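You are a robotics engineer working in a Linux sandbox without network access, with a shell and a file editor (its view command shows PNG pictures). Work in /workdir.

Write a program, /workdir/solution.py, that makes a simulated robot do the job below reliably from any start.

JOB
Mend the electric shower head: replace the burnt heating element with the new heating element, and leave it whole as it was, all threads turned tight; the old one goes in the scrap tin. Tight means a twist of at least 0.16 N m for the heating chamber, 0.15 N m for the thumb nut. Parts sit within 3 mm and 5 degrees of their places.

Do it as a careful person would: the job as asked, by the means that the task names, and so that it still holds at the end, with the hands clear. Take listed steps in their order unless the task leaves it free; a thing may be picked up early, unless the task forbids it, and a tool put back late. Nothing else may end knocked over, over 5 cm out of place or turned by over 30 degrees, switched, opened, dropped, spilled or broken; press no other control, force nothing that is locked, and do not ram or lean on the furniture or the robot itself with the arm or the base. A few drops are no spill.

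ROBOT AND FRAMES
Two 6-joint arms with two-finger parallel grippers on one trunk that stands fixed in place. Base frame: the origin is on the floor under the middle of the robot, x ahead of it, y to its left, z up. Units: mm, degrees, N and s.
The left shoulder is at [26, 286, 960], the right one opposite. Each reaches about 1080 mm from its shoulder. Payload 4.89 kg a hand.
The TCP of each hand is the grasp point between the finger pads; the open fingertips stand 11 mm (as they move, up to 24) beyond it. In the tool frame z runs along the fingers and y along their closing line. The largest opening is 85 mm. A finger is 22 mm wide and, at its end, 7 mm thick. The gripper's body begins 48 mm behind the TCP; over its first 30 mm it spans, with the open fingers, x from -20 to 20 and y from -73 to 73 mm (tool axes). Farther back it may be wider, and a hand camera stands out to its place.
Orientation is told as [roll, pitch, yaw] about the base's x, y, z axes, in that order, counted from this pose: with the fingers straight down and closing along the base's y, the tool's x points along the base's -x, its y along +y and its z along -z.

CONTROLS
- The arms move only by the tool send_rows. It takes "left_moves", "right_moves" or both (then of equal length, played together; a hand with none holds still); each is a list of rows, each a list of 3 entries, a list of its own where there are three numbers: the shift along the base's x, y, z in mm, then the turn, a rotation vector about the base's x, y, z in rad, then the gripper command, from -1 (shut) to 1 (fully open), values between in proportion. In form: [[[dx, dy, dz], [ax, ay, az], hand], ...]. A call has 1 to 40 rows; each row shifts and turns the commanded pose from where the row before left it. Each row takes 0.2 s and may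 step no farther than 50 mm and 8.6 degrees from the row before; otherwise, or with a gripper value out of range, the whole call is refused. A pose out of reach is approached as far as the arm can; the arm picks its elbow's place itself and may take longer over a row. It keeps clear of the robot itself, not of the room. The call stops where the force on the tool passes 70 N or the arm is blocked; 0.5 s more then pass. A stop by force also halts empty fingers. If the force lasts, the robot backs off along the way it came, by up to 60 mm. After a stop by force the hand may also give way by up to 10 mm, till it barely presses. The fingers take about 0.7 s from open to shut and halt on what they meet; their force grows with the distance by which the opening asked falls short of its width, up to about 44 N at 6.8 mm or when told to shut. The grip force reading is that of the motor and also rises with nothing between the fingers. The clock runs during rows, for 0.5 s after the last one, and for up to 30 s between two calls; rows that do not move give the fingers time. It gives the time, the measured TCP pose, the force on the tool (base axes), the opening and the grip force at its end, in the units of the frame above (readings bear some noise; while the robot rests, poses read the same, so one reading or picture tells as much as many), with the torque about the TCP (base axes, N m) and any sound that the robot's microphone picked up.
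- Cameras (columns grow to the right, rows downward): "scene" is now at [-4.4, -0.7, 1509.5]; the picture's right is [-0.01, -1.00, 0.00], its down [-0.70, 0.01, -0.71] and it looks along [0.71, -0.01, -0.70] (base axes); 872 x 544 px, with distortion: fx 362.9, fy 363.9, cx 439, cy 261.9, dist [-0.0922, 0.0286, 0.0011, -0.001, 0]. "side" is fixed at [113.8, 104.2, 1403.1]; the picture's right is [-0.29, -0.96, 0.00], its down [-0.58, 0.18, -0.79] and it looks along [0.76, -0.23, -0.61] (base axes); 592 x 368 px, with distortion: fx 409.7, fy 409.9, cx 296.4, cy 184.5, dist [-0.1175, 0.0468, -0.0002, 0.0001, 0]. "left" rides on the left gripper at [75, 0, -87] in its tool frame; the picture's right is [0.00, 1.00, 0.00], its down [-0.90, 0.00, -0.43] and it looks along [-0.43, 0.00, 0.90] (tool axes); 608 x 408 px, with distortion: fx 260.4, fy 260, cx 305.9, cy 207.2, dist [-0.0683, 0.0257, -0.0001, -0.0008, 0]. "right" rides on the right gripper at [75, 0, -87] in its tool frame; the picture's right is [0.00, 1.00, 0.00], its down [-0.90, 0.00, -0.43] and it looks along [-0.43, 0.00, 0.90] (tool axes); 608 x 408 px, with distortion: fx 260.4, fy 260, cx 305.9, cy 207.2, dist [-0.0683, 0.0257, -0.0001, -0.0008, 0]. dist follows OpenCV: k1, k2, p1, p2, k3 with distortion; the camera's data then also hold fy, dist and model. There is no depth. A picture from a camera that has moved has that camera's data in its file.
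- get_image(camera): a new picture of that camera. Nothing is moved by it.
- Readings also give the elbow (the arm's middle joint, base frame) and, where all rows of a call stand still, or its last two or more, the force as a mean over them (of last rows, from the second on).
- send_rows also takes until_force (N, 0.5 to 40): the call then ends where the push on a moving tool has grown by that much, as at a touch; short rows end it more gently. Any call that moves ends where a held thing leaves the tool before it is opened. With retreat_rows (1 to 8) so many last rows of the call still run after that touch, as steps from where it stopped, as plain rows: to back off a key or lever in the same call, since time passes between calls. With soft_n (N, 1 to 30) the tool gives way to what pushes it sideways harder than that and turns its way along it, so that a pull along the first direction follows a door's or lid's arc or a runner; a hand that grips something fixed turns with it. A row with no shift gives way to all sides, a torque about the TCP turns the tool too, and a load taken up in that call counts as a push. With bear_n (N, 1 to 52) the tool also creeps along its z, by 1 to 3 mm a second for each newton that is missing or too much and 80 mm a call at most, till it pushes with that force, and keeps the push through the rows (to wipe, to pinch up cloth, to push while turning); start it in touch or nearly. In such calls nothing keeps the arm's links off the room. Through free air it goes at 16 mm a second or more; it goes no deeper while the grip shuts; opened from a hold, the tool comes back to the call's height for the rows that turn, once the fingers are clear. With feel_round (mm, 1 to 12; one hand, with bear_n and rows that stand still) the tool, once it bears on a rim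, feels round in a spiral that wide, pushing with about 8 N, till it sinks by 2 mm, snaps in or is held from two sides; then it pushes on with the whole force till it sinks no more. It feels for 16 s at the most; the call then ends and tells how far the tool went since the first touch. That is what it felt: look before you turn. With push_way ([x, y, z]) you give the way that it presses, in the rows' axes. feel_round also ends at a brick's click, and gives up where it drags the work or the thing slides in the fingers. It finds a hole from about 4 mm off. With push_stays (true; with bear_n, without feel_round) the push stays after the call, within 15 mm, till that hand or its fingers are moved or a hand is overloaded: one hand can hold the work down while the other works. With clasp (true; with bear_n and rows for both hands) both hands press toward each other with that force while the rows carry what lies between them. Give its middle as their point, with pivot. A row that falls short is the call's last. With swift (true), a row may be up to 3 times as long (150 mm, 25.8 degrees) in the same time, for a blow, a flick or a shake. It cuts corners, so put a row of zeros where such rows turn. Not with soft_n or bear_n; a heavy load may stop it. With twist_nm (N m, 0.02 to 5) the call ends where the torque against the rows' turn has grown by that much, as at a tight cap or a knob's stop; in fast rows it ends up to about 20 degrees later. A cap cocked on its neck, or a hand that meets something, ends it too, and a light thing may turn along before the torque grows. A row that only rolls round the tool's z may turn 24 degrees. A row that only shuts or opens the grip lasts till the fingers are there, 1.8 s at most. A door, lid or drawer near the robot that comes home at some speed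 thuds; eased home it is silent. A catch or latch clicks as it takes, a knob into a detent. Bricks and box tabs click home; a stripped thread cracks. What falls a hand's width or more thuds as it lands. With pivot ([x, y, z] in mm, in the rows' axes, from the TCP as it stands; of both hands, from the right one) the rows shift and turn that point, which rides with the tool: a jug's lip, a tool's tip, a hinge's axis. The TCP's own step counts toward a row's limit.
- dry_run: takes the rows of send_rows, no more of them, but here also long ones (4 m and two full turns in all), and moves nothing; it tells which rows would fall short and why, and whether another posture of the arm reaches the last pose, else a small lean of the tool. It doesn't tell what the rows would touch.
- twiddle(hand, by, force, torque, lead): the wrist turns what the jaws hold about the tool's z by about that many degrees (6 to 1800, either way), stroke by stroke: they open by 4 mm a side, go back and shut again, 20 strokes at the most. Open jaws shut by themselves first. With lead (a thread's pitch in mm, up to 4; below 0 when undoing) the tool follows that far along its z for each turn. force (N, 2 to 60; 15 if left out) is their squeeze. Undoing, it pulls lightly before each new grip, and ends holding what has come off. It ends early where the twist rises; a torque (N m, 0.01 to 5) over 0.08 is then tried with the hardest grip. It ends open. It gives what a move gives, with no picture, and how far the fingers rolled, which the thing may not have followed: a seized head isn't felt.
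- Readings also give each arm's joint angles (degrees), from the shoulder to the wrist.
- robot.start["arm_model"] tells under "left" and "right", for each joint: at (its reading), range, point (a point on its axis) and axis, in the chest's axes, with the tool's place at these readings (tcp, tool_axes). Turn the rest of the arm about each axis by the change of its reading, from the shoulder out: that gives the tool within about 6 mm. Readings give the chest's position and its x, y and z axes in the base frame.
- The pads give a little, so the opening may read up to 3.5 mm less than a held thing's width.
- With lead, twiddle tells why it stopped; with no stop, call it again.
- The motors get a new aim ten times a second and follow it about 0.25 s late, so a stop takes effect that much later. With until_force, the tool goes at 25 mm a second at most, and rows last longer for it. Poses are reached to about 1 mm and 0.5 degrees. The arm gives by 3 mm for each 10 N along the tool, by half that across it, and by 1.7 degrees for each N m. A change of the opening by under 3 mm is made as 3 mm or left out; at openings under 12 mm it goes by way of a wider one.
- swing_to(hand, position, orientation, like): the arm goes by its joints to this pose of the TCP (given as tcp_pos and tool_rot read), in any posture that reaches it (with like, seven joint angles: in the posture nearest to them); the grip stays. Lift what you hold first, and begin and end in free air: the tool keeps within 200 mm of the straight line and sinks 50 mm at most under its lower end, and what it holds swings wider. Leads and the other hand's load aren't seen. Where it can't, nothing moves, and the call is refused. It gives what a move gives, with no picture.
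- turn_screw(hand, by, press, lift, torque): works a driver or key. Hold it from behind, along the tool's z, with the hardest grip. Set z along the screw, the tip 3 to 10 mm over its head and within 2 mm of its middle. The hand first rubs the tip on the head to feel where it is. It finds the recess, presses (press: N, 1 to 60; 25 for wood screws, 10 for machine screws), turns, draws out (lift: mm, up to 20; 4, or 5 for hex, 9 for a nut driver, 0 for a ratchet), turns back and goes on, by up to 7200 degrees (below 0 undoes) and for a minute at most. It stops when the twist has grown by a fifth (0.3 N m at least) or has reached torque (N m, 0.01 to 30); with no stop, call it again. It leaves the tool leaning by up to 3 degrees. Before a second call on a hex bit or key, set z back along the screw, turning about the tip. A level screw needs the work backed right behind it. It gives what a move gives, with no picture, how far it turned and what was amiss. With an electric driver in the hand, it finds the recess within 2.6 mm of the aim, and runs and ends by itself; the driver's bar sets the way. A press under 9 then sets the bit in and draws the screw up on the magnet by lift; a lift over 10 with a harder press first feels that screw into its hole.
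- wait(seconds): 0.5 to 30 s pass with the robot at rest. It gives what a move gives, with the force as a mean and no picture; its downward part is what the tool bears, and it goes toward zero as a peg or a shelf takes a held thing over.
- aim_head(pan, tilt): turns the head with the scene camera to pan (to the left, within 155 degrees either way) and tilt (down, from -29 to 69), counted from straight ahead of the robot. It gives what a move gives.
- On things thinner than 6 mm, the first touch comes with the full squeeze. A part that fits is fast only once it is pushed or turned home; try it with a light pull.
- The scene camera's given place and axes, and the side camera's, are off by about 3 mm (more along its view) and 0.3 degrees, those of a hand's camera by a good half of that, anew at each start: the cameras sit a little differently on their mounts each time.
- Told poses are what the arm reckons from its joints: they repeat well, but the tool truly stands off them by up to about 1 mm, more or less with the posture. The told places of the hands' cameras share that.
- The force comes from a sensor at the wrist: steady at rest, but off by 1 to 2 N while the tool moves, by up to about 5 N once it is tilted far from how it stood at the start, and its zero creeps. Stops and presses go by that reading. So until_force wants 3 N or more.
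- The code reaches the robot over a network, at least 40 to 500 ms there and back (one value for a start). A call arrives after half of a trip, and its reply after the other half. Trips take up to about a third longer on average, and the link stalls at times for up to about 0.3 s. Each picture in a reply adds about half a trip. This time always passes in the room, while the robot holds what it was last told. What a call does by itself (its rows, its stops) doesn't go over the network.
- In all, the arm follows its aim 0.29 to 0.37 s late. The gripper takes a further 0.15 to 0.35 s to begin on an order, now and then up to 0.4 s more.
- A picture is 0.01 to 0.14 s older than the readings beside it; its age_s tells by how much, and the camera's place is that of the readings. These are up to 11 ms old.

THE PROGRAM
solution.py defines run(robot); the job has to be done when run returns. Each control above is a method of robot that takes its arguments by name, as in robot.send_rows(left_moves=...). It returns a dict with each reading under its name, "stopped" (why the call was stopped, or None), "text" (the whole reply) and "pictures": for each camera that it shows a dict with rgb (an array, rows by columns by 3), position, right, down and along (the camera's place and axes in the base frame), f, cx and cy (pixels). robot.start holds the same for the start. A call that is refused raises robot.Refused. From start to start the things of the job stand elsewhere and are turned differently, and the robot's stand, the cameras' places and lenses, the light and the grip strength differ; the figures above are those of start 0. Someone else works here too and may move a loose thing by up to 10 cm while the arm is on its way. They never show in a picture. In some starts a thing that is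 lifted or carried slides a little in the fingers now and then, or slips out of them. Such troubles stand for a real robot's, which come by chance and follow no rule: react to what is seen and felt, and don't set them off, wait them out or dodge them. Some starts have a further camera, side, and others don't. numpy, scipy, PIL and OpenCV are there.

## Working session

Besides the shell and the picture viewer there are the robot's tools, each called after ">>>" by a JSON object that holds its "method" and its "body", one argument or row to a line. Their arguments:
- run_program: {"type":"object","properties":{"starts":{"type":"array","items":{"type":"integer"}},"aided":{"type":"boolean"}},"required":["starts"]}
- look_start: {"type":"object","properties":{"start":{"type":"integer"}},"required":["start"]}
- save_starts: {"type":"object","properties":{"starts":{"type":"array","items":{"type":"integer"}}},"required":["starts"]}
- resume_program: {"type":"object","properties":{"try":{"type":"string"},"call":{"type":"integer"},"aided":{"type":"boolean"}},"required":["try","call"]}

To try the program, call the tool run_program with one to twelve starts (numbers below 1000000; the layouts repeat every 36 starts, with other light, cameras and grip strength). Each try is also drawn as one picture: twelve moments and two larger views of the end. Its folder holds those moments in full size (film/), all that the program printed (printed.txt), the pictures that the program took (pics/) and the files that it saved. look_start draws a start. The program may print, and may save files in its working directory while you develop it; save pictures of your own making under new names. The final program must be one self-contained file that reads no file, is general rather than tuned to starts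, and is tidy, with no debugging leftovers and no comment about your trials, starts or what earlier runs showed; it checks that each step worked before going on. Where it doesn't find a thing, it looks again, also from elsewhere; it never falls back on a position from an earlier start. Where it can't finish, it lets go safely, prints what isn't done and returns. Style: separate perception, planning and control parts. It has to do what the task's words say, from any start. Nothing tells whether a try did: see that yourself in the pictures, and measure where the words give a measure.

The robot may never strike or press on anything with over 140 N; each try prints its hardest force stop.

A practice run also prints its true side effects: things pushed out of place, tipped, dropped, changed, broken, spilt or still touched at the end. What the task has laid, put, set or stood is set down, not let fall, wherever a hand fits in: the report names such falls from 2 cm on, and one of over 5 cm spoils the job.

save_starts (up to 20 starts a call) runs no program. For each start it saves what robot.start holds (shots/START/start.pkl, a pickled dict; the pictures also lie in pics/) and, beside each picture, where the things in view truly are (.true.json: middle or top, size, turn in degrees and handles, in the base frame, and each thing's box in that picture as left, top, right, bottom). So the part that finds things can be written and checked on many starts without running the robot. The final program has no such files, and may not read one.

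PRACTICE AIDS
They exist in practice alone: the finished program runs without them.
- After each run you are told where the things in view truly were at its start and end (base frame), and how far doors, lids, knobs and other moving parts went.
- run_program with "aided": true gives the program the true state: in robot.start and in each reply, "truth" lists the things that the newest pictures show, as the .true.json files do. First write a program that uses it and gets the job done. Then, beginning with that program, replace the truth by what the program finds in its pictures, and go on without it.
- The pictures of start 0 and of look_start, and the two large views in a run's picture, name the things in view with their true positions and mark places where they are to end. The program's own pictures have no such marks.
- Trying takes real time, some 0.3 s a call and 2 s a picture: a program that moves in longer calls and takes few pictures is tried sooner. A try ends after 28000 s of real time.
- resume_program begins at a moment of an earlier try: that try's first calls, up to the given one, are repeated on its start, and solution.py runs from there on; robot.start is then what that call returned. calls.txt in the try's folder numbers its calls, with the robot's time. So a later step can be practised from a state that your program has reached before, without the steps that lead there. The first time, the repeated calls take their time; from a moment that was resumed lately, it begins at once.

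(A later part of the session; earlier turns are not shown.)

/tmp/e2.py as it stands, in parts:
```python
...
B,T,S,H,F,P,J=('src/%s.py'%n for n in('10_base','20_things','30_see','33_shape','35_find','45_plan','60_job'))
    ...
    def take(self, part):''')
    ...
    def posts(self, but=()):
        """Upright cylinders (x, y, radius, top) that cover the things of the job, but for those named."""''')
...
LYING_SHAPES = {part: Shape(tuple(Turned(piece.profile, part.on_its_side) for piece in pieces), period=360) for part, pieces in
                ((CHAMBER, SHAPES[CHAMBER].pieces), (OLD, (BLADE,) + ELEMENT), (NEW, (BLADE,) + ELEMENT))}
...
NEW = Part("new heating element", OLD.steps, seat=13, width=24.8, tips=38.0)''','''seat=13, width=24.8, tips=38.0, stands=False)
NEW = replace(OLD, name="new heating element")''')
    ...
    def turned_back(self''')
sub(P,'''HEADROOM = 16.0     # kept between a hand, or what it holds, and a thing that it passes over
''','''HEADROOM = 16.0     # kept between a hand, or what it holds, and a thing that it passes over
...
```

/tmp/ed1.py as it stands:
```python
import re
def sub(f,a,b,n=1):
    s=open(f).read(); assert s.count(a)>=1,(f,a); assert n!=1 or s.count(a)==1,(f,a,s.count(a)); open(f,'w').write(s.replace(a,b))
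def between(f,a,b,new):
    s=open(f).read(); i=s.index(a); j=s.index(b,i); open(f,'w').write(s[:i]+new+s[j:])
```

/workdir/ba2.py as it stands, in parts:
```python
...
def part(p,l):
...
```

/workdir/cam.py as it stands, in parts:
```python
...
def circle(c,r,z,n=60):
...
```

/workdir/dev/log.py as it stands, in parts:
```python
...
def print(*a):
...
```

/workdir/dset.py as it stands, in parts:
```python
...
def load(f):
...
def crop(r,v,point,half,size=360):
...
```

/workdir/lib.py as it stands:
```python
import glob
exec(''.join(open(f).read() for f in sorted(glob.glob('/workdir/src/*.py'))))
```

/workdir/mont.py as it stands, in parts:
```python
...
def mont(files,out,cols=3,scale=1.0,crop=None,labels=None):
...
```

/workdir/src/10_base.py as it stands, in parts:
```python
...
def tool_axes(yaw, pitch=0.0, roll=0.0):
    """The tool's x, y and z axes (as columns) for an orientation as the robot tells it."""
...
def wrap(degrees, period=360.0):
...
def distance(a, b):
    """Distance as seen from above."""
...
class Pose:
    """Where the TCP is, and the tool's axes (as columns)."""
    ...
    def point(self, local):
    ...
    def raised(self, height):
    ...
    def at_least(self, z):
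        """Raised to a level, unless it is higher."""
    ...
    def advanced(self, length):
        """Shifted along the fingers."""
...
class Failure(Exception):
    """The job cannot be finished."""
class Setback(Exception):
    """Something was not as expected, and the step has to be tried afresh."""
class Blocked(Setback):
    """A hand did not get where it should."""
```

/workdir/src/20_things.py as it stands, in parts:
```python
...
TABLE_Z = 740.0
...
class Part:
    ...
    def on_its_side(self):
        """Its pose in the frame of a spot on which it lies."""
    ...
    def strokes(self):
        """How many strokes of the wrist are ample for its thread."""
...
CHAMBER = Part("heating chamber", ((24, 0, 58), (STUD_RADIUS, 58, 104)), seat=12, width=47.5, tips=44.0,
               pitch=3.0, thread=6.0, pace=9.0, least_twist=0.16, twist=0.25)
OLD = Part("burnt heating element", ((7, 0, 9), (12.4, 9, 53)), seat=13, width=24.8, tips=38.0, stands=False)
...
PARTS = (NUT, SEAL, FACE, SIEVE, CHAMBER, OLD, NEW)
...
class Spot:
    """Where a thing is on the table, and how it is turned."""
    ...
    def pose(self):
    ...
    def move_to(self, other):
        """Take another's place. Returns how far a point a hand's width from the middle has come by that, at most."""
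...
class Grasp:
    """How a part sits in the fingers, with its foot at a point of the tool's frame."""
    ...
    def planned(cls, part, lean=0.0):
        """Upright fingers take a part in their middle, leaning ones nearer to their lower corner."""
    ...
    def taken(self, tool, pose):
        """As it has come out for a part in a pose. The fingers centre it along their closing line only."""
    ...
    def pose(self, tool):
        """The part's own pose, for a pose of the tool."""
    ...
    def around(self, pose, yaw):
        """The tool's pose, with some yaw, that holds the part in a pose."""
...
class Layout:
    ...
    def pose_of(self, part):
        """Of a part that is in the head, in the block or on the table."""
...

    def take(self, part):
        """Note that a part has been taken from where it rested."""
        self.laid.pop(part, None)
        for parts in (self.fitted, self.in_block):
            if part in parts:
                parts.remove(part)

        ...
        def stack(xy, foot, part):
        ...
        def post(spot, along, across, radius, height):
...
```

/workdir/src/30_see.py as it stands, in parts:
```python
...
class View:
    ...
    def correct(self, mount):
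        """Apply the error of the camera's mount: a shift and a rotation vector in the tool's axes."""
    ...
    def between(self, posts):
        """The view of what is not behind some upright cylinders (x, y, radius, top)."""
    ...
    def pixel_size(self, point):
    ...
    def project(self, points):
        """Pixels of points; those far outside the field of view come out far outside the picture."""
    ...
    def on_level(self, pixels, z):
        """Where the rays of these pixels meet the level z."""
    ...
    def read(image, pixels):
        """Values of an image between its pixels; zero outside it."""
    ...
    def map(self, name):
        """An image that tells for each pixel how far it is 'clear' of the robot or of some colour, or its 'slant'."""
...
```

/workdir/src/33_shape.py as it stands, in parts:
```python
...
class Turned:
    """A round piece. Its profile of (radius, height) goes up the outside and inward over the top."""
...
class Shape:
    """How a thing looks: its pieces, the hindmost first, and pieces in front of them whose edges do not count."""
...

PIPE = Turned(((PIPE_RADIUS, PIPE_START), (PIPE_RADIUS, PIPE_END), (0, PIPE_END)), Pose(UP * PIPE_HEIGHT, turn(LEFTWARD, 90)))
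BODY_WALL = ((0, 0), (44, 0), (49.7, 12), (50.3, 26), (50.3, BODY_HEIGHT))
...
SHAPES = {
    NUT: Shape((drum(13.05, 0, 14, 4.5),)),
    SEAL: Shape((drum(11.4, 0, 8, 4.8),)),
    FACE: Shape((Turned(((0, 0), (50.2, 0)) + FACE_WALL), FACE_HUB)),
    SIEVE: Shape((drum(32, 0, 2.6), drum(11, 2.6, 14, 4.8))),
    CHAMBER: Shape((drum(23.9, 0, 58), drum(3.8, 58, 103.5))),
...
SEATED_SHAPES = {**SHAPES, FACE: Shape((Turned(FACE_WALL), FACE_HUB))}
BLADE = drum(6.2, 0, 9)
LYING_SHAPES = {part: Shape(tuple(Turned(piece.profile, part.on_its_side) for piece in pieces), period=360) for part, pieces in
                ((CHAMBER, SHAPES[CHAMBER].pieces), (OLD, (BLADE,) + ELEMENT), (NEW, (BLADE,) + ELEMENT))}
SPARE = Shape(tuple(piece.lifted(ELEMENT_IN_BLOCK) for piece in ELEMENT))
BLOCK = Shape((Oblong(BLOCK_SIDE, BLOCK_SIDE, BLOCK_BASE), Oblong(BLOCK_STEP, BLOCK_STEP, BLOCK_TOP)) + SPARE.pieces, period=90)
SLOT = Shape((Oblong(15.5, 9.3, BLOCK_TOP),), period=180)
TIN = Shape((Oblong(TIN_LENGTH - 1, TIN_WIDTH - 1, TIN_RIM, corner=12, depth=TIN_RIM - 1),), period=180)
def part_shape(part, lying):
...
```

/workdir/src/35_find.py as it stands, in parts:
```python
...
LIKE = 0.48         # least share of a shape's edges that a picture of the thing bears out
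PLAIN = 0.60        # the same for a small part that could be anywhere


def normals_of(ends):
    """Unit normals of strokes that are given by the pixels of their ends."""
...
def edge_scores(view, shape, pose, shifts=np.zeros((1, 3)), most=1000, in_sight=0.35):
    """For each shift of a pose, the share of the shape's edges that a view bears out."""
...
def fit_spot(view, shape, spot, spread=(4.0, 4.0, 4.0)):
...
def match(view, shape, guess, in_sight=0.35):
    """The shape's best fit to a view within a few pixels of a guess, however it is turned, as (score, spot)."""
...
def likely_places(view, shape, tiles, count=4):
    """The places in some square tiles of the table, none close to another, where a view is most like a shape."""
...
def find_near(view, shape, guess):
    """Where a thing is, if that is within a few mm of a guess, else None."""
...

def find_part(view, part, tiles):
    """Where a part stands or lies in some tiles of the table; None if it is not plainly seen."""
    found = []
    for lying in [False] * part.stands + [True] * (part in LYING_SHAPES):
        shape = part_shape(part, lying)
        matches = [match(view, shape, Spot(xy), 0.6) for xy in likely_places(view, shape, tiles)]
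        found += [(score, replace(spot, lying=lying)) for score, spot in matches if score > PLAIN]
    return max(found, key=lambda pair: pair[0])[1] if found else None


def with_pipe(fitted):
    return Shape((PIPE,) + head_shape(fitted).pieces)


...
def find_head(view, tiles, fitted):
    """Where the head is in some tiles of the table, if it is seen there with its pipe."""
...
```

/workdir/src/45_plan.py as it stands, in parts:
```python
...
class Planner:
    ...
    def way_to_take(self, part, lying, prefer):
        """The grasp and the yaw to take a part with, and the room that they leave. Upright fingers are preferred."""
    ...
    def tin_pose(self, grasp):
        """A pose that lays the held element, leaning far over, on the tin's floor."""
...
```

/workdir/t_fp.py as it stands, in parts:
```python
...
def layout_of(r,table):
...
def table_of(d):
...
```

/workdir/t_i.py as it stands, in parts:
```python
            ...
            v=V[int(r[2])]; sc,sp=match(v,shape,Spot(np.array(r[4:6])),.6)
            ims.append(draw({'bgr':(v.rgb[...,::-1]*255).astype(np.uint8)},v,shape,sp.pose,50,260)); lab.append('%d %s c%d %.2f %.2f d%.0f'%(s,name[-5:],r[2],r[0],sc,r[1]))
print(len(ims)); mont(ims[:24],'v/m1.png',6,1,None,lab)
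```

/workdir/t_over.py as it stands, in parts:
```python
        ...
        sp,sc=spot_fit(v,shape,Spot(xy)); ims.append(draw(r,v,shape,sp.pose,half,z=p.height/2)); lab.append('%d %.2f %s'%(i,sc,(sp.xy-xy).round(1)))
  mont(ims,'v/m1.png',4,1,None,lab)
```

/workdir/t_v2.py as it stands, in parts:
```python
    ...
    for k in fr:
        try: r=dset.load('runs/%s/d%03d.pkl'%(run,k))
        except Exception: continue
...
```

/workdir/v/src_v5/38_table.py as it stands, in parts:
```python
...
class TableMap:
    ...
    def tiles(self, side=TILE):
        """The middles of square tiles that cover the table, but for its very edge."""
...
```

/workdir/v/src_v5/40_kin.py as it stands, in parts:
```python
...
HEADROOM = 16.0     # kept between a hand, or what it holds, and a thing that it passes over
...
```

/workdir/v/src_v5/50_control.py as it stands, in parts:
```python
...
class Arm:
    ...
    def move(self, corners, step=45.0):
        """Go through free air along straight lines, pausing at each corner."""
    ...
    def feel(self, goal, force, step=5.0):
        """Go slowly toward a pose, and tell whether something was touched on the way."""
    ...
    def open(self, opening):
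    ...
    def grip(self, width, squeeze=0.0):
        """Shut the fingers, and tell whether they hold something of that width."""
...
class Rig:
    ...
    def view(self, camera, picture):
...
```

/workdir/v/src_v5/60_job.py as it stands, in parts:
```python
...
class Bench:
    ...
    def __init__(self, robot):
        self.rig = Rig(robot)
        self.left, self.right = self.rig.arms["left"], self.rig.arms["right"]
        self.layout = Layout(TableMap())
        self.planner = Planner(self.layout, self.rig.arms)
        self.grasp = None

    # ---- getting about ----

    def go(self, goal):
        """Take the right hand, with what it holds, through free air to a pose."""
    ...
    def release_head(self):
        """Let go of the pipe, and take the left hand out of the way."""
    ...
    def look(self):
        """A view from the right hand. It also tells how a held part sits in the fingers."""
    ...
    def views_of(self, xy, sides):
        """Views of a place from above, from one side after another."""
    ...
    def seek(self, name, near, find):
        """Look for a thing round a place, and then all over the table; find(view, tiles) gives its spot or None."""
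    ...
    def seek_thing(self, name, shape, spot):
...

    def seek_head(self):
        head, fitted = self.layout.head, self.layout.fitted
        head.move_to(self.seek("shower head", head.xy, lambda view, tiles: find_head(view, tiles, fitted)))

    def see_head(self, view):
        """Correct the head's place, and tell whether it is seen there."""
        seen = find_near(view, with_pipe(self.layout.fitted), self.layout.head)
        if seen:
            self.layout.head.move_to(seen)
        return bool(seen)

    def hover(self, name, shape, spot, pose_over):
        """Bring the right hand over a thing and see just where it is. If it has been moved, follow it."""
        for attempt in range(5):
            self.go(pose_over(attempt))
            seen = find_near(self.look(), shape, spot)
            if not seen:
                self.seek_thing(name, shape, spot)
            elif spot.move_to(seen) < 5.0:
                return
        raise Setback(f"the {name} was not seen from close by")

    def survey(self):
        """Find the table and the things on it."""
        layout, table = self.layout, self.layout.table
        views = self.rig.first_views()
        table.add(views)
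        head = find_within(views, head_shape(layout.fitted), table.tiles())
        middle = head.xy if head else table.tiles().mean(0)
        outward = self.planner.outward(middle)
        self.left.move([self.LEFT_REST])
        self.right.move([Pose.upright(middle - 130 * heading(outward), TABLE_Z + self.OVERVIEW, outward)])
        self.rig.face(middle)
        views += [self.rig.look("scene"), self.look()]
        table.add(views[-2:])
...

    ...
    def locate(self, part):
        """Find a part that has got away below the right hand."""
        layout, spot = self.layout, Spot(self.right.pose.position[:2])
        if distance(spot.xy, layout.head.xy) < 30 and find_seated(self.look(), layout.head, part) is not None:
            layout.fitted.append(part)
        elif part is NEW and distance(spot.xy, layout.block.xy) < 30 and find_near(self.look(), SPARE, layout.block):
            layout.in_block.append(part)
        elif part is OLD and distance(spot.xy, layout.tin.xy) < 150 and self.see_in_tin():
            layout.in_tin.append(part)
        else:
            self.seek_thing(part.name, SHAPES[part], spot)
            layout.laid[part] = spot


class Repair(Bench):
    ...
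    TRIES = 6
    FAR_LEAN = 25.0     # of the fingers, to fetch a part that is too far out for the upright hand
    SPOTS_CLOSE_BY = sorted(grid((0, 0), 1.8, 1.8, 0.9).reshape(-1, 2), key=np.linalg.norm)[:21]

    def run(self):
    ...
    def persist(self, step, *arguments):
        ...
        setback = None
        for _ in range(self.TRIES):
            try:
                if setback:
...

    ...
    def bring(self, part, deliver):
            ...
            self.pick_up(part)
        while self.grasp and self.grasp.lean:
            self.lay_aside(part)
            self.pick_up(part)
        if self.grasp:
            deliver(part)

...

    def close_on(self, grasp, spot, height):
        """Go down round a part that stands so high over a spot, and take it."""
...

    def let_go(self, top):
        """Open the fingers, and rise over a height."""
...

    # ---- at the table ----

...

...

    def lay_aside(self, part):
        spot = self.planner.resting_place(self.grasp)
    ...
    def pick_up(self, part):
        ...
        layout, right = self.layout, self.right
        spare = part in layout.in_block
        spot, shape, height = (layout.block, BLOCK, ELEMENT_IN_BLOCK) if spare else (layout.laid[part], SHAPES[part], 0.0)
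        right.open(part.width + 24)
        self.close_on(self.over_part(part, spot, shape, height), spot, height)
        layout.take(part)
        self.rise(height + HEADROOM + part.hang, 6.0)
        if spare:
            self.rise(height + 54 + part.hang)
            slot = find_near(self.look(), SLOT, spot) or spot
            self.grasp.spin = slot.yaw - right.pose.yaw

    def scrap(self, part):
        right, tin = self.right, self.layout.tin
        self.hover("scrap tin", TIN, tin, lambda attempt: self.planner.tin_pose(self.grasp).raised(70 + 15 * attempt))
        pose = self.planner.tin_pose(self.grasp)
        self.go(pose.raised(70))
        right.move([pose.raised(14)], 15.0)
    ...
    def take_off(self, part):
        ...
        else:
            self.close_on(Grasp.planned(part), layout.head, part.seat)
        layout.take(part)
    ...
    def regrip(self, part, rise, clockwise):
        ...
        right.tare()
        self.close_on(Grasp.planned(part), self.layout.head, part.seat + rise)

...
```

```bash
cd /workdir && rm -rf src && cp -r v/src_v5 src && sed -i "s|^sub(P,'''HEADROOM = 16.0|sub('src/40_kin.py','''HEADROOM = 16.0|" /tmp/e2.py && python3 /tmp/e2.py && cat > t_ly.py <<'EOF'
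from t_fp import *
for run,p in (('022_start5',OLD),('022_start4',CHAMBER),('022_start9',NEW)):
    d='runs/'+run; T=table_of(d); tiles=T.tiles(); n=0
    for f in sorted(glob.glob(d+'/d*.pkl'))[30:]:
        r=dset.load(f)
        if 'seek' not in r['where']: continue
        n+=1
        if n>10: break
        L=layout_of(r,T); L.take(p); v=dset.view(r).correct(r['mount']).between(L.posts()); c=v.on_level([[300,170]],TABLE_Z)[0][:2]
        tl=tiles[np.linalg.norm(tiles-c,axis=1)<190]; t=time.process_time(); sh=LYING_SHAPES[p]
        ms=sorted([match(v,sh,Spot(xy),0.6) for xy in likely_places(v,sh,tl)],key=lambda e:-e[0]); tr=r['truth'].get(p.name)
        flip=match(v,Shape(sh.pieces),Spot(ms[0][1].xy,ms[0][1].yaw+180),0.6)[0] if ms else 0
        print(f[-8:],tr and tr['centre'][:2],[(round(float(s),2),sp.xy.round().tolist(),round(wrap(sp.yaw))) for s,sp in ms[:2]],'flip %.2f %.1fs'%(flip,time.process_time()-t),flush=True)
EOF
python3 t_ly.py
```

```text
d033.pkl [823.0, -140.0] [(0.52, [813.0, -132.0], 148), (0.49, [805.0, -146.0], 151)] flip 0.48 3.3s
d035.pkl [823.0, -140.0] [(0.48, [820.0, -144.0], -122), (0.43, [654.0, -228.0], -45)] flip 0.44 3.5s
d037.pkl [823.0, -140.0] [(0.49, [820.0, -144.0], -122), (0.44, [650.0, -230.0], -51)] flip 0.45 3.5s
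d039.pkl [823.0, -140.0] [(0.49, [820.0, -144.0], -121), (0.46, [617.0, -168.0], 44)] flip 0.39 3.3s
d041.pkl [823.0, -140.0] [(0.47, [820.0, -144.0], -121), (0.43, [649.0, -230.0], -45)] flip 0.42 3.3s
d043.pkl [823.0, -140.0] [(0.47, [820.0, -144.0], -122), (0.43, [649.0, -230.0], -51)] flip 0.39 3.3s
d031.pkl [920.0, -267.0] [(0.57, [905.0, -282.0], -137), (0.33, [886.0, -242.0], 134)] flip 0.58 2.8s
d032.pkl [920.0, -267.0] [(0.85, [904.0, -282.0], 44), (0.55, [897.0, -273.0], 40)] flip 0.53 3.2s
d033.pkl [920.0, -267.0] [(0.65, [905.0, -282.0], -136), (0.38, [1019.0, -327.0], 139)] flip 0.63 2.9s
d034.pkl [920.0, -267.0] [(0.73, [904.0, -283.0], -136), (0.54, [872.0, -240.0], 133)] flip 0.64 3.3s
d036.pkl [920.0, -267.0] [(0.63, [904.0, -283.0], -136), (0.47, [900.0, -279.0], -134)] flip 0.65 3.3s
d037.pkl [920.0, -267.0] [(0.7, [904.0, -283.0], -136), (0.39, [872.0, -244.0], -44)] flip 0.64 3.6s
d038.pkl [920.0, -267.0] [(0.74, [904.0, -283.0], 43), (0.65, [900.0, -279.0], 39)] flip 0.49 3.2s
d039.pkl [920.0, -267.0] [(0.74, [904.0, -283.0], 44), (0.5, [865.0, -246.0], -45)] flip 0.57 3.3s
d040.pkl [920.0, -267.0] [(0.77, [904.0, -283.0], -137), (0.33, [870.0, -248.0], -61)] flip 0.69 3.1s
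d041.pkl [920.0, -267.0] [(0.66, [905.0, -284.0], -137), (0.44, [956.0, -318.0], 46)] flip 0.63 3.2s
d036.pkl [754.0, -58.0] [(0.37, [727.0, -46.0], 47), (0.29, [685.0, 28.0], 44)] flip 0.26 3.2s
d037.pkl [754.0, -58.0] [(0.37, [722.0, 40.0], 49), (0.33, [539.0, 129.0], 58)] flip 0.36 3.3s
d038.pkl [754.0, -58.0] [(0.35, [716.0, -8.0], 19), (0.35, [732.0, 41.0], 44)] flip 0.35 3.3s
d039.pkl [754.0, -58.0] [(0.33, [672.0, 220.0], 43), (0.28, [602.0, -74.0], 25)] flip 0.31 3.4s
d041.pkl [754.0, -58.0] [(0.48, [540.0, -91.0], 45), (0.41, [523.0, -75.0], 46)] flip 0.45 3.0s
d043.pkl [754.0, -58.0] [(0.29, [682.0, 23.0], 151), (0.29, [821.0, -105.0], 74)] flip 0.24 3.1s
d044.pkl [754.0, -58.0] [(0.43, [686.0, 14.0], -140), (0.38, [637.0, 139.0], 46)] flip 0.39 3.3s
d045.pkl [754.0, -58.0] [(0.4, [677.0, -69.0], 2), (0.34, [757.0, -216.0], 99)] flip 0.23 3.1s
d047.pkl [754.0, -58.0] [(0.39, [743.0, -268.0], -135), (0.38, [716.0, -274.0], 134)] flip 0.37 2.8s
d048.pkl [754.0, -58.0] [(0.39, [689.0, 6.0], -152), (0.36, [710.0, -131.0], -137)] flip 0.35 2.9s
```

```bash
cd /workdir && cat t_over.py | head -20; cat > t_ly2.py <<'EOF'
from t_fp import *
from mont import mont
ims=[];lab=[]
for run,p,xy,yaw,ks in (('022_start5',OLD,(820,-144),-122,(31,33,34,35,38,42)),('022_start4',CHAMBER,(904,-283),44,(30,31,33,34,36,40))):
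    for k in ks:
        r=dset.load('runs/%s/d%03d.pkl'%(run,k)); L=layout_of(r,None); L.take(p); v0=dset.view(r).correct(r['mount']); v=v0.between(L.posts()); sh=LYING_SHAPES[p]
        sp=fit_spot(v,sh,Spot(np.array(xy,float),yaw)); c=sp.point(5,0,p.radius)
        im,M=dset.crop(r,v,c,(42 if p is OLD else 75)/v.pixel_size(c),300)
        st=sp.pose.point(sh.strokes(v,sp.pose)); ends=v.project(st); x,y=normals_of(ends).T; px=ends.mean(1)
        ag=np.sum(v.read(v.map('slant'),px)*np.stack([x*x-y*y,2*x*y],1),-1); cl=v.read(v.map('clear'),px)
        for q,a,c_ in zip(px,ag,cl): cv2.circle(im,tuple(int(round(u)) for u in M@[*q,1]),2,(255,0,255) if c_<.5 else (0,255,0) if a>.5 else (0,255,255) if a>0 else (0,0,255),-1)
        ims.append(im); lab.append('%d %.2f %.2f'%(k,edge_scores(v,sh,sp.pose,in_sight=.6)[0],edge_scores(v0,sh,sp.pose,in_sight=.6)[0]))
mont(ims,'v/m1.png',4,1,None,lab)
EOF
python3 t_ly2.py
```

```text
from lib import *
from dset import *
from mont import mont
BY={p.name:p for p in PARTS}
def draw(r,v,shape,pose,half,size=440,z=30):
    im,M=crop(r,v,pose.point((0,0,z)),half,size)
    cl=cv2.warpAffine(v.map('clear'),M,(size,size)); im[cl<.5]=im[cl<.5]*.6+(0,0,70)
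    st=pose.point(shape.strokes(v,pose)); e=v.project(st); off,pl=v.edges_near(e.mean(1),normals_of(e),1.5)
    for u,w in zip(e.mean(1),pl): cv2.circle(im,tuple(np.round((M@[*u,1])*8).astype(int)),12,(0,255,0) if w>.5 else (255,0,255),-1,cv2.LINE_AA,3)
    return im
def spot_fit(v,shape,spot):
    sh=np.column_stack([grid((0,0),5,5,1).reshape(-1,2),np.zeros(121)]); sc=edge_scores([v],shape,spot.pose,sh)
    x=fit_edges([v],shape,lambda x,view:Spot(x[:2],x[2]).pose,[*(spot.xy+sh[sc.argmax(),:2]),spot.yaw],np.array([3,3,3.]))
    return Spot(x[:2],x[2]),sc.max()
if __name__=='__main__':
  ims=[];lab=[]
  for s in (9,):
    R=[load(f) for f in sorted(glob.glob('runs/016_start%d/d*.pkl'%s))]
    for i in (6,7,8,9,16,20,24,28,32,36,42):
        r=R[i-1]; v=view(r); shape=head_shape([BY[n] for n in r['fitted']])
```

View /workdir/v/m1.png

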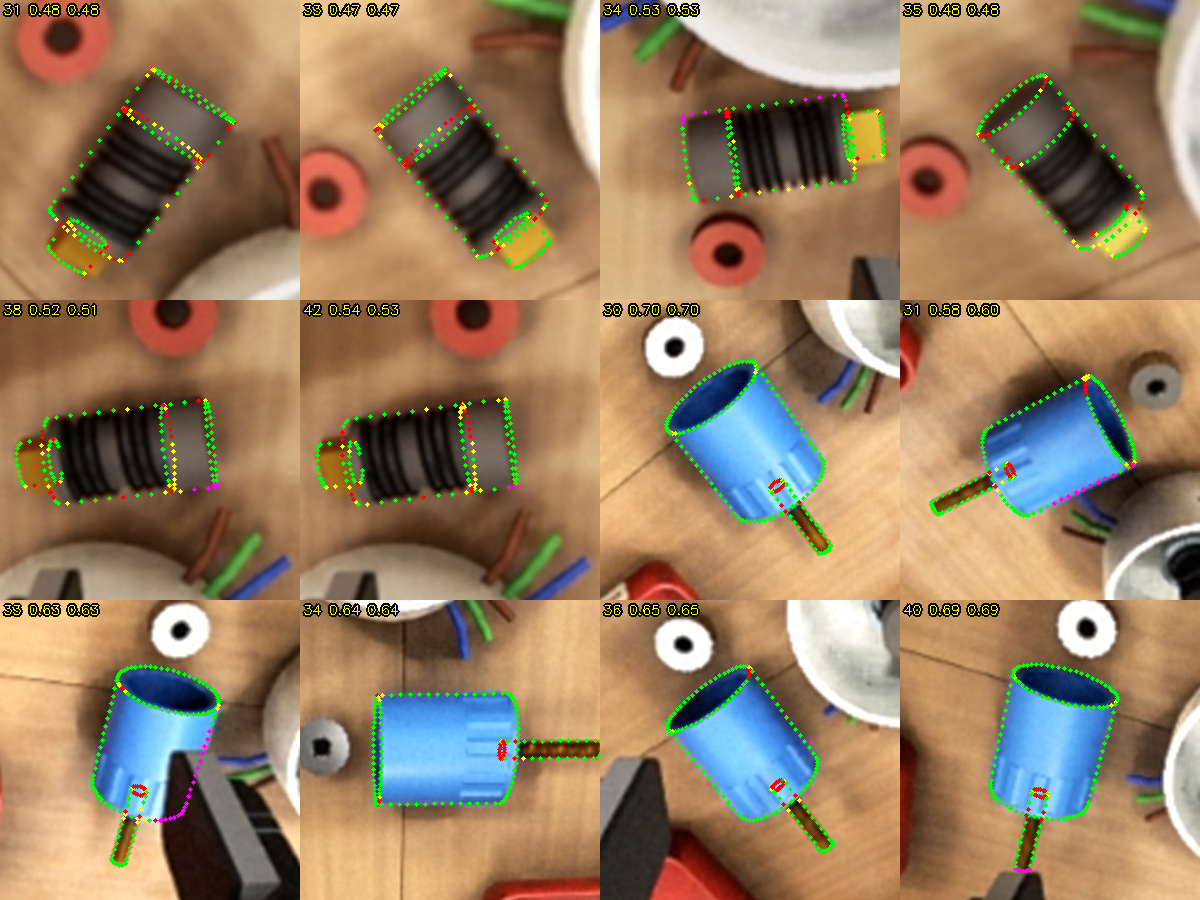

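```bash
cd /workdir && cat > /tmp/e3.py <<'EOF'
exec(open('/tmp/ed1.py').read())
H='src/33_shape.py'
between(H,'BLADE = drum','SPARE = Shape(','''LYING_SHAPES = {part: on_its_side(part) for part in (CHAMBER, OLD, NEW)}
''')
sub(H,'''PIPE = Turned(''','''def on_its_side(part):
    wall = [(radius - 0.2, z) for radius, low, high in part.steps for z in (low, high)]
    return Shape((Turned(((0, 0), *wall, (0, part.height)), part.on_its_side),), period=360)


PIPE = Turned(''')
EOF
python3 /tmp/e3.py; python3 t_ly.py
```

```text
d033.pkl [823.0, -140.0] [(0.54, [818.0, -144.0], -121), (0.52, [1015.0, -261.0], 135)] flip 0.47 2.6s
d035.pkl [823.0, -140.0] [(0.61, [818.0, -146.0], -121), (0.59, [650.0, -217.0], -39)] flip 0.53 2.7s
d037.pkl [823.0, -140.0] [(0.63, [820.0, -144.0], -122), (0.55, [644.0, -220.0], -39)] flip 0.49 2.6s
d039.pkl [823.0, -140.0] [(0.61, [819.0, -146.0], -122), (0.57, [651.0, -223.0], 45)] flip 0.47 2.5s
d041.pkl [823.0, -140.0] [(0.6, [651.0, -223.0], 45), (0.58, [818.0, -146.0], -121)] flip 0.44 2.7s
d043.pkl [823.0, -140.0] [(0.59, [642.0, -218.0], -45), (0.59, [818.0, -147.0], -122)] flip 0.44 2.6s
d031.pkl [920.0, -267.0] [(0.75, [904.0, -283.0], 44), (0.63, [900.0, -277.0], 38)] flip 0.59 2.7s
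d032.pkl [920.0, -267.0] [(0.83, [904.0, -283.0], 44), (0.46, [926.0, -228.0], 134)] flip 0.74 3.1s
d033.pkl [920.0, -267.0] [(0.81, [905.0, -282.0], 44), (0.72, [903.0, -279.0], 41)] flip 0.70 2.6s
d034.pkl [920.0, -267.0] [(0.82, [904.0, -283.0], 44), (0.63, [871.0, -240.0], 134)] flip 0.72 2.9s
d036.pkl [920.0, -267.0] [(0.82, [904.0, -283.0], 44), (0.35, [806.0, -119.0], -42)] flip 0.68 2.9s
d037.pkl [920.0, -267.0] [(0.81, [904.0, -283.0], 44), (0.46, [895.0, -267.0], 133)] flip 0.69 3.1s
d038.pkl [920.0, -267.0] [(0.75, [904.0, -283.0], 43), (0.74, [903.0, -282.0], 43)] flip 0.65 2.9s
d039.pkl [920.0, -267.0] [(0.73, [904.0, -283.0], 44), (0.58, [866.0, -246.0], 135)] flip 0.64 3.0s
d040.pkl [920.0, -267.0] [(0.86, [904.0, -283.0], 43), (0.38, [885.0, -239.0], 115)] flip 0.78 2.9s
d041.pkl [920.0, -267.0] [(0.77, [905.0, -283.0], 44), (0.6, [893.0, -272.0], -133)] flip 0.64 3.1s
d036.pkl [754.0, -58.0] [(0.47, [688.0, 14.0], 137), (0.45, [728.0, -48.0], 48)] flip 0.37 2.6s
d037.pkl [754.0, -58.0] [(0.46, [717.0, 27.0], -138), (0.37, [607.0, 107.0], 50)] flip 0.29 2.7s
d038.pkl [754.0, -58.0] [(0.36, [713.0, 5.0], 8), (0.34, [692.0, 16.0], 134)] flip 0.18 2.7s
d039.pkl [754.0, -58.0] [(0.4, [626.0, -2.0], 113), (0.37, [655.0, -47.0], -44)] flip 0.31 2.7s
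d041.pkl [754.0, -58.0] [(0.61, [530.0, -100.0], 45), (0.49, [886.0, -110.0], 103)] flip 0.46 2.2s
d043.pkl [754.0, -58.0] [(0.37, [711.0, -58.0], 156), (0.29, [660.0, -222.0], 51)] flip 0.23 2.5s
d044.pkl [754.0, -58.0] [(0.47, [630.0, 146.0], 44), (0.39, [752.0, 196.0], 2)] flip 0.36 2.6s
d045.pkl [754.0, -58.0] [(0.48, [720.0, -14.0], 4), (0.42, [756.0, -192.0], 89)] flip 0.17 2.8s
d047.pkl [754.0, -58.0] [(0.71, [529.0, -100.0], 45), (0.41, [716.0, -273.0], 134)] flip 0.56 2.1s
d048.pkl [754.0, -58.0] [(0.45, [705.0, 3.0], -150), (0.42, [696.0, -1.0], -55)] flip 0.40 1.9s
```

```bash
cd /workdir && cat > /tmp/e4.py <<'EOF'
exec(open('/tmp/ed1.py').read())
F='src/35_find.py'
sub(F,'''def find_part(''','''def stands_out(view, shape, pose):
    """By how much there is more bare wood round a shape than within it."""
    outline = view.project(pose.point(shape.strokes(view, pose).mean(1)))
    middle, hull = outline.mean(0), cv2.convexHull(outline.astype(np.float32))[:, 0]
    inner, outer = (middle + scale * (pixels - middle) for scale, pixels in ((0.6, outline), (1.4, hull)))
    clear = view.read(view.map("clear"), outer)
    return clear @ view.read(view.map("wood"), outer) / (clear.sum() + 1) - view.read(view.map("wood"), inner).mean()


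def find_part(''')
EOF
python3 /tmp/e4.py; cat > t_fp2.py <<'EOF'
from t_fp import *
res=collections.defaultdict(list)
for d in sys.argv[1:]:
    T=table_of(d); tiles=T.tiles(); k=0
    for f in sorted(glob.glob(d+'/d*.pkl'))[14:]:
        r=dset.load(f)
        if r['held'] or 'seek' not in r['where']: continue
        k+=1
        if k%4!=1: continue
        for p in PARTS:
            L=layout_of(r,T); t=r['truth'].get(p.name)
            if p in L.fitted or p in L.in_block or p is OLD and t and distance(t['centre'],L.tin.xy)<60: t=None
            else: L.take(p)
            v=dset.view(r).correct(r['mount']).between(L.posts()); c=v.on_level([[300,170]],TABLE_Z)[0][:2]; tl=tiles[np.linalg.norm(tiles-c,axis=1)<200]
            for lying in [False]*p.stands+[True]*(p in LYING_SHAPES):
                if lying and k%8!=1 and not (t and (t.get('tilt') or 0)%180>50): continue
                sh=part_shape(p,lying)
                for s,sp in [match(v,sh,Spot(xy),0.6) for xy in likely_places(v,sh,tl)]:
                    dist=distance(sp.xy,t['centre']) if t else 999; same=t and lying==((t.get('tilt') or 0)%180>50)
                    kind='true' if same and dist<(25 if lying else 6) else 'near' if dist<60 else 'false'
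                    if s>0.4: res[p.name,lying,kind].append((s,stands_out(v,sh,sp.pose),f[9:],sp.xy.round().tolist()))
pickle.dump(res,open('v/fp%s.pkl'%sys.argv[1][-1],'wb'))
EOF
(python3 t_fp2.py runs/022_start4 runs/022_start5 & python3 t_fp2.py runs/022_start9 runs/022_start10; wait); cat > t_fp3.py <<'EOF'
import pickle,numpy as np,collections
res=collections.defaultdict(list)
for n in '49':
    for k,v in pickle.load(open('v/fp%s.pkl'%n,'rb')).items(): res[k]+=v
for k in sorted(res):
    a=np.array([r[:2] for r in res[k]]); q=lambda x:np.percentile(x,[0,10,50,90,100]).round(2)
    print(k,len(a),q(a[:,0]),q(a[:,1]),'pass',int(((a[:,0]>.48)&(a[:,1]>.4)).sum()), [(round(r[0],2),round(r[1],2),r[2:]) for r in res[k] if r[0]>.48 and r[1]>.4][:2] if k[2]=='false' else '')
EOF
python3 t_fp3.py | sed 's/np.float[0-9]*//g'
```

```text
('burnt heating element', True, 'false') 52 [0.4  0.41 0.47 0.6  0.71] [-0.69 -0.45  0.27  0.83  0.95] pass 10 [((0.56), (0.79), ('start4/d102.pkl', [685.0, 19.0])), ((0.51), (0.81), ('start4/d111.pkl', [685.0, 17.0]))]
('burnt heating element', True, 'true') 2 [0.54 0.54 0.56 0.58 0.58] [0.75 0.75 0.76 0.77 0.77] pass 2 
('heating chamber', False, 'false') 1 [0.44 0.44 0.44 0.44 0.44] [0.26 0.26 0.26 0.26 0.26] pass 0 []
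('heating chamber', False, 'near') 4 [0.41 0.42 0.44 0.45 0.45] [0.71 0.75 0.85 0.86 0.86] pass 0 
('heating chamber', False, 'true') 21 [0.53 0.59 0.81 0.87 0.89] [0.69 0.75 0.78 0.85 0.98] pass 21 
('heating chamber', True, 'false') 38 [0.4  0.41 0.47 0.58 0.59] [-0.62 -0.55  0.56  0.84  0.87] pass 14 [((0.55), (0.8), ('start4/d048.pkl', [680.0, 13.0])), ((0.57), (0.81), ('start4/d048.pkl', [679.0, 9.0]))]
('heating chamber', True, 'near') 9 [0.42 0.43 0.51 0.59 0.63] [-0.45 -0.25  0.07  0.82  0.96] pass 3 
('heating chamber', True, 'true') 19 [0.6  0.61 0.82 0.85 0.86] [0.89 0.91 0.97 0.98 0.98] pass 19 
('new heating element', True, 'false') 61 [0.4  0.41 0.47 0.6  0.71] [-0.69 -0.4   0.27  0.83  0.95] pass 11 [((0.56), (0.79), ('start4/d102.pkl', [685.0, 19.0])), ((0.51), (0.81), ('start4/d111.pkl', [685.0, 17.0]))]
('new heating element', True, 'near') 4 [0.41 0.42 0.46 0.47 0.47] [0.2  0.23 0.29 0.34 0.36] pass 0 
('seal ring', False, 'false') 26 [0.4  0.41 0.49 0.59 0.62] [-0.42 -0.02  0.05  0.34  0.41] pass 0 []
('seal ring', False, 'near') 3 [0.41 0.41 0.42 0.55 0.59] [-0.05  0.02  0.3   0.61  0.69] pass 0 
('seal ring', False, 'true') 51 [0.43 0.78 0.82 0.85 0.88] [0.95 0.96 0.97 0.97 0.97] pass 50 
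('sieve disc', False, 'near') 1 [0.42 0.42 0.42 0.42 0.42] [0.66 0.66 0.66 0.66 0.66] pass 0 
('sieve disc', False, 'true') 26 [0.63 0.77 0.85 0.9  0.94] [0.67 0.97 0.98 0.98 0.99] pass 26 
('spray face', False, 'false') 1 [0.45 0.45 0.45 0.45 0.45] [0.49 0.49 0.49 0.49 0.49] pass 0 []
('spray face', False, 'near') 39 [0.41 0.42 0.45 0.52 0.68] [0.89 0.95 0.99 0.99 0.99] pass 15 
('spray face', False, 'true') 70 [0.48 0.58 0.72 0.88 0.9 ] [0.92 0.96 0.98 0.99 0.99] pass 70 
('thumb nut', False, 'false') 11 [0.42 0.42 0.46 0.57 0.75] [0.   0.26 0.36 0.75 0.97] pass 2 [((0.51), (0.66), ('start9/d047.pkl', [657.0, -82.0])), ((0.75), (0.97), ('start10/d019.pkl', [744.0, -159.0]))]
('thumb nut', False, 'near') 13 [0.41 0.44 0.5  0.56 0.58] [-0.03 -0.02 -0.    0.    0.33] pass 0 
('thumb nut', False, 'true') 35 [0.55 0.8  0.86 0.89 0.92] [0.66 0.85 0.96 0.98 0.98] pass 35 
```

```bash
cd /workdir && cat > /tmp/e5.py <<'EOF'
exec(open('/tmp/ed1.py').read())
F,J,P='src/35_find.py','src/60_job.py','src/45_plan.py'
sub(F,'''PLAIN = 0.60        # the same for a small part that could be anywhere
''','')
between(F,'def find_part(','def with_pipe(','''def find_part(view, part, tiles):
    """Where a part stands or lies in some tiles of the table; None if it is not plainly seen."""
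    found = []
    for lying in [False] * part.stands + [True] * (part in LYING_SHAPES):
        shape = part_shape(part, lying)
        for score, spot in (match(view, shape, Spot(xy), 0.6) for xy in likely_places(view, shape, tiles)):
            if score > LIKE and stands_out(view, shape, spot.pose) > 0.5:
                found.append((score, replace(spot, lying=lying)))
    return max(found, key=lambda pair: pair[0])[1] if found else None


''')
between(J,'    def seek_head(self):','    def see_head(','''    def seek_head(self):
        head, fitted = self.layout.head, self.layout.fitted
        head.move_to(self.seek("shower head", head.xy, lambda view, tiles: find_head(view, tiles, fitted)))

    def seek_part(self, part, near):
        """Find a part that is somewhere on the table. What one view shows, another has to bear out."""
        def find(view, tiles):
            first = find_part(view.between(self.layout.posts()), part, tiles)
            for other in self.views_of(first.xy, (-70, 70, 180)) if first else ():
                second = find_part(other.between(self.layout.posts()), part, [first.xy])
                if second and distance(first.xy, second.xy) < 10:
                    return second
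            return None

        self.layout.take(part)
        self.layout.laid[part] = self.seek(part.name, near, find)

''')
between(J,'    def hover(self','    def survey(','''    def hover(self, shape, spot, pose_over):
        """Bring the right hand over a thing, correct its place, and tell whether it is seen there."""
        for _ in range(3):
            self.go(pose_over())
            seen = find_near(self.look(), shape, spot)
            if not seen or spot.move_to(seen) < 5.0:
                return bool(seen)
        return False

''')
sub(J,'''            self.seek_thing(part.name, SHAPES[part], spot)
            layout.laid[part] = spot
''','''            self.seek_part(part, spot.xy)
''')
sub(J,'''        layout, spot = self.layout, Spot(self.right.pose.position[:2])
        if distance(spot.xy, layout.head.xy) < 30''','''        layout, xy = self.layout, self.right.pose.position[:2]
        if distance(xy, layout.head.xy) < 30''')
sub(J,'distance(spot.xy, layout.block.xy) < 30','distance(xy, layout.block.xy) < 30')
sub(J,'distance(spot.xy, layout.tin.xy) < 150','distance(xy, layout.tin.xy) < 150')
sub(J,'''        else:
            self.seek_part(part, spot.xy)
''','''        else:
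            self.seek_part(part, xy)
''')
sub(J,'''    FAR_LEAN = 25.0     # of the fingers, to fetch a part that is too far out for the upright hand
''','''    MEETING = Spot(np.array([560.0, 0.0])).pose.raised(220.0)     # where one hand passes a part to the other
''')
sub(J,'''        for _ in range(self.TRIES):
            try:''','''        for self.attempt in range(self.TRIES):
            try:''')
sub(J,'''        self.grasp = None

    # ---- getting about''','''        self.grasp = None
        self.attempt = 0

    # ---- getting about''')
sub(J,'''        while self.grasp and self.grasp.lean:
            self.lay_aside(part)
            self.pick_up(part)
''','''        while self.grasp and self.grasp.lean:
            self.take_afresh(part)
''')
between(J,'    def close_on(self','    def let_go(','''    def close_on(self, grasp, pose):
        """Go down round a part that is in some pose, and take it."""
        right, part = self.right, grasp.part
        if right.feel(grasp.around(pose, right.aim.yaw), 8.0):
            raise Setback(f"the fingers met something over the {part.name}")
        if not right.grip(part.width, part.squeeze):
            right.open(part.width + 16)
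            raise Setback(f"the fingers missed the {part.name}")
        self.grasp = grasp.taken(right.pose, pose)

''')
between(J,'    # ---- at the table ----','    def lay_aside(','''    def take_afresh(self, part):
        """Change a leaning grasp for an upright one: by way of the table or, if it leans too far, of the left hand."""
        if abs(self.grasp.lean) < 45:
            self.lay_aside(part)
            self.pick_up(part)
            return
        left, right, upright = self.left, self.right, Grasp.planned(part)
        beside = Pose(self.MEETING.point((0, 0, part.tips - 18)), tool_axes(-30, -75))
        self.release_head()
        self.go(self.grasp.around(self.MEETING, 60 if self.grasp.lean > 0 else 250))
        left.open(part.width + 30)
        left.move([beside.advanced(-90)])
        if left.feel(beside, 8.0) or not left.grip(part.width):
            raise Blocked(f"the left hand missed the {part.name}")
        right.open(part.width + 24)
        self.grasp = None
        right.move([right.aim.advanced(-70), upright.around(self.MEETING.raised(70), 60)])
        try:
            self.close_on(upright, self.MEETING)
        except Setback as error:
            raise Failure(error) from error
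        left.open(part.width + 30)
        left.move([beside.advanced(-90), self.LEFT_REST])

    # ---- at the table ----

    def over_part(self, part):
        """Bring the open right hand over a part, and give the grasp to take it in."""
        layout, spare, grasp = self.layout, part in self.layout.in_block, None
        spot = layout.block if spare else layout.laid[part]

        def pose_over():
            nonlocal grasp
            grasp, yaw, room = self.planner.way_to_take(part, spot.lying, self.right.aim.yaw + 30 * self.attempt)
            if (room < 12 or grasp.lean) and self.left.held_width:
                self.release_head()
                return pose_over()
            return grasp.around(layout.pose_of(part), yaw).at_least(TABLE_Z + layout.top_of(part) + 10 + self.HOVER)

        if self.hover(BLOCK if spare else part_shape(part, spot.lying), spot, pose_over):
            return grasp
        if spare:
            self.seek_thing(part.name, BLOCK, spot)
        else:
            self.seek_part(part, spot.xy)
        raise Setback(f"the {part.name} was not where it had been")

''')
sub(J,'''            self.seek_thing(part.name, SHAPES[part], spot)

    def pick_up''','''            self.seek_part(part, spot.xy)

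    def pick_up''')
between(J,'''        spare = part in layout.in_block
        spot, shape''','        pose = self.planner.tin_pose(self.grasp)\n','''        spare = part in layout.in_block
        right.open(part.width + 24)
        self.close_on(self.over_part(part), layout.pose_of(part))
        layout.take(part)
        right.move([right.aim.raised(HEADROOM)], 6.0)
        if spare:
            right.move([right.aim.raised(38)], 15.0)
            slot = find_near(self.look(), SLOT, layout.block) or layout.block
            self.grasp.spin = slot.yaw - right.pose.yaw

    def scrap(self, part):
        right, tin = self.right, self.layout.tin
        if not self.hover(TIN, tin, lambda: self.planner.tin_pose(self.grasp).raised(70 + 12 * self.attempt)):
            self.seek_thing("scrap tin", TIN, tin)
            raise Setback("the scrap tin was not where it had been")
''')
sub(J,'self.close_on(Grasp.planned(part), layout.head, part.seat)','self.close_on(Grasp.planned(part), layout.pose_of(part))')
sub(J,'self.close_on(Grasp.planned(part), self.layout.head, part.seat + rise)','self.close_on(Grasp.planned(part), self.layout.head.pose.raised(part.seat + rise))')
sub('src/20_things.py','''    def take(self, part):''','''    def top_of(self, part):
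        """The height over the table of a part's highest point."""
        return max(post[3] for post in self.posts(but=()) if distance(post, self.pose_of(part).position) < 1) - TABLE_Z

    def take(self, part):''')
EOF
python3 /tmp/e5.py; grep -n "def over_part" -A24 src/60_job.py
```

```text
320:    def over_part(self, part):
321-        """Bring the open right hand over a part, and give the grasp to take it in."""
322-        layout, spare, grasp = self.layout, part in self.layout.in_block, None
323-        spot = layout.block if spare else layout.laid[part]
324-
325-        def pose_over():
326-            nonlocal grasp
327-            grasp, yaw, room = self.planner.way_to_take(part, spot.lying, self.right.aim.yaw + 30 * self.attempt)
328-            if (room < 12 or grasp.lean) and self.left.held_width:
329-                self.release_head()
330-                return pose_over()
331-            return grasp.around(layout.pose_of(part), yaw).at_least(TABLE_Z + layout.top_of(part) + 10 + self.HOVER)
332-
333-        if self.hover(BLOCK if spare else part_shape(part, spot.lying), spot, pose_over):
334-            return grasp
335-        if spare:
336-            self.seek_thing(part.name, BLOCK, spot)
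337-        else:
338-            self.seek_part(part, spot.xy)
339-        raise Setback(f"the {part.name} was not where it had been")
340-
341-    def lay_aside(self, part):
342-        spot = self.planner.resting_place(self.grasp)
343-        self.go(self.grasp.upright(spot.xy, HEADROOM + 4, spot.yaw))
344-        self.look()
```

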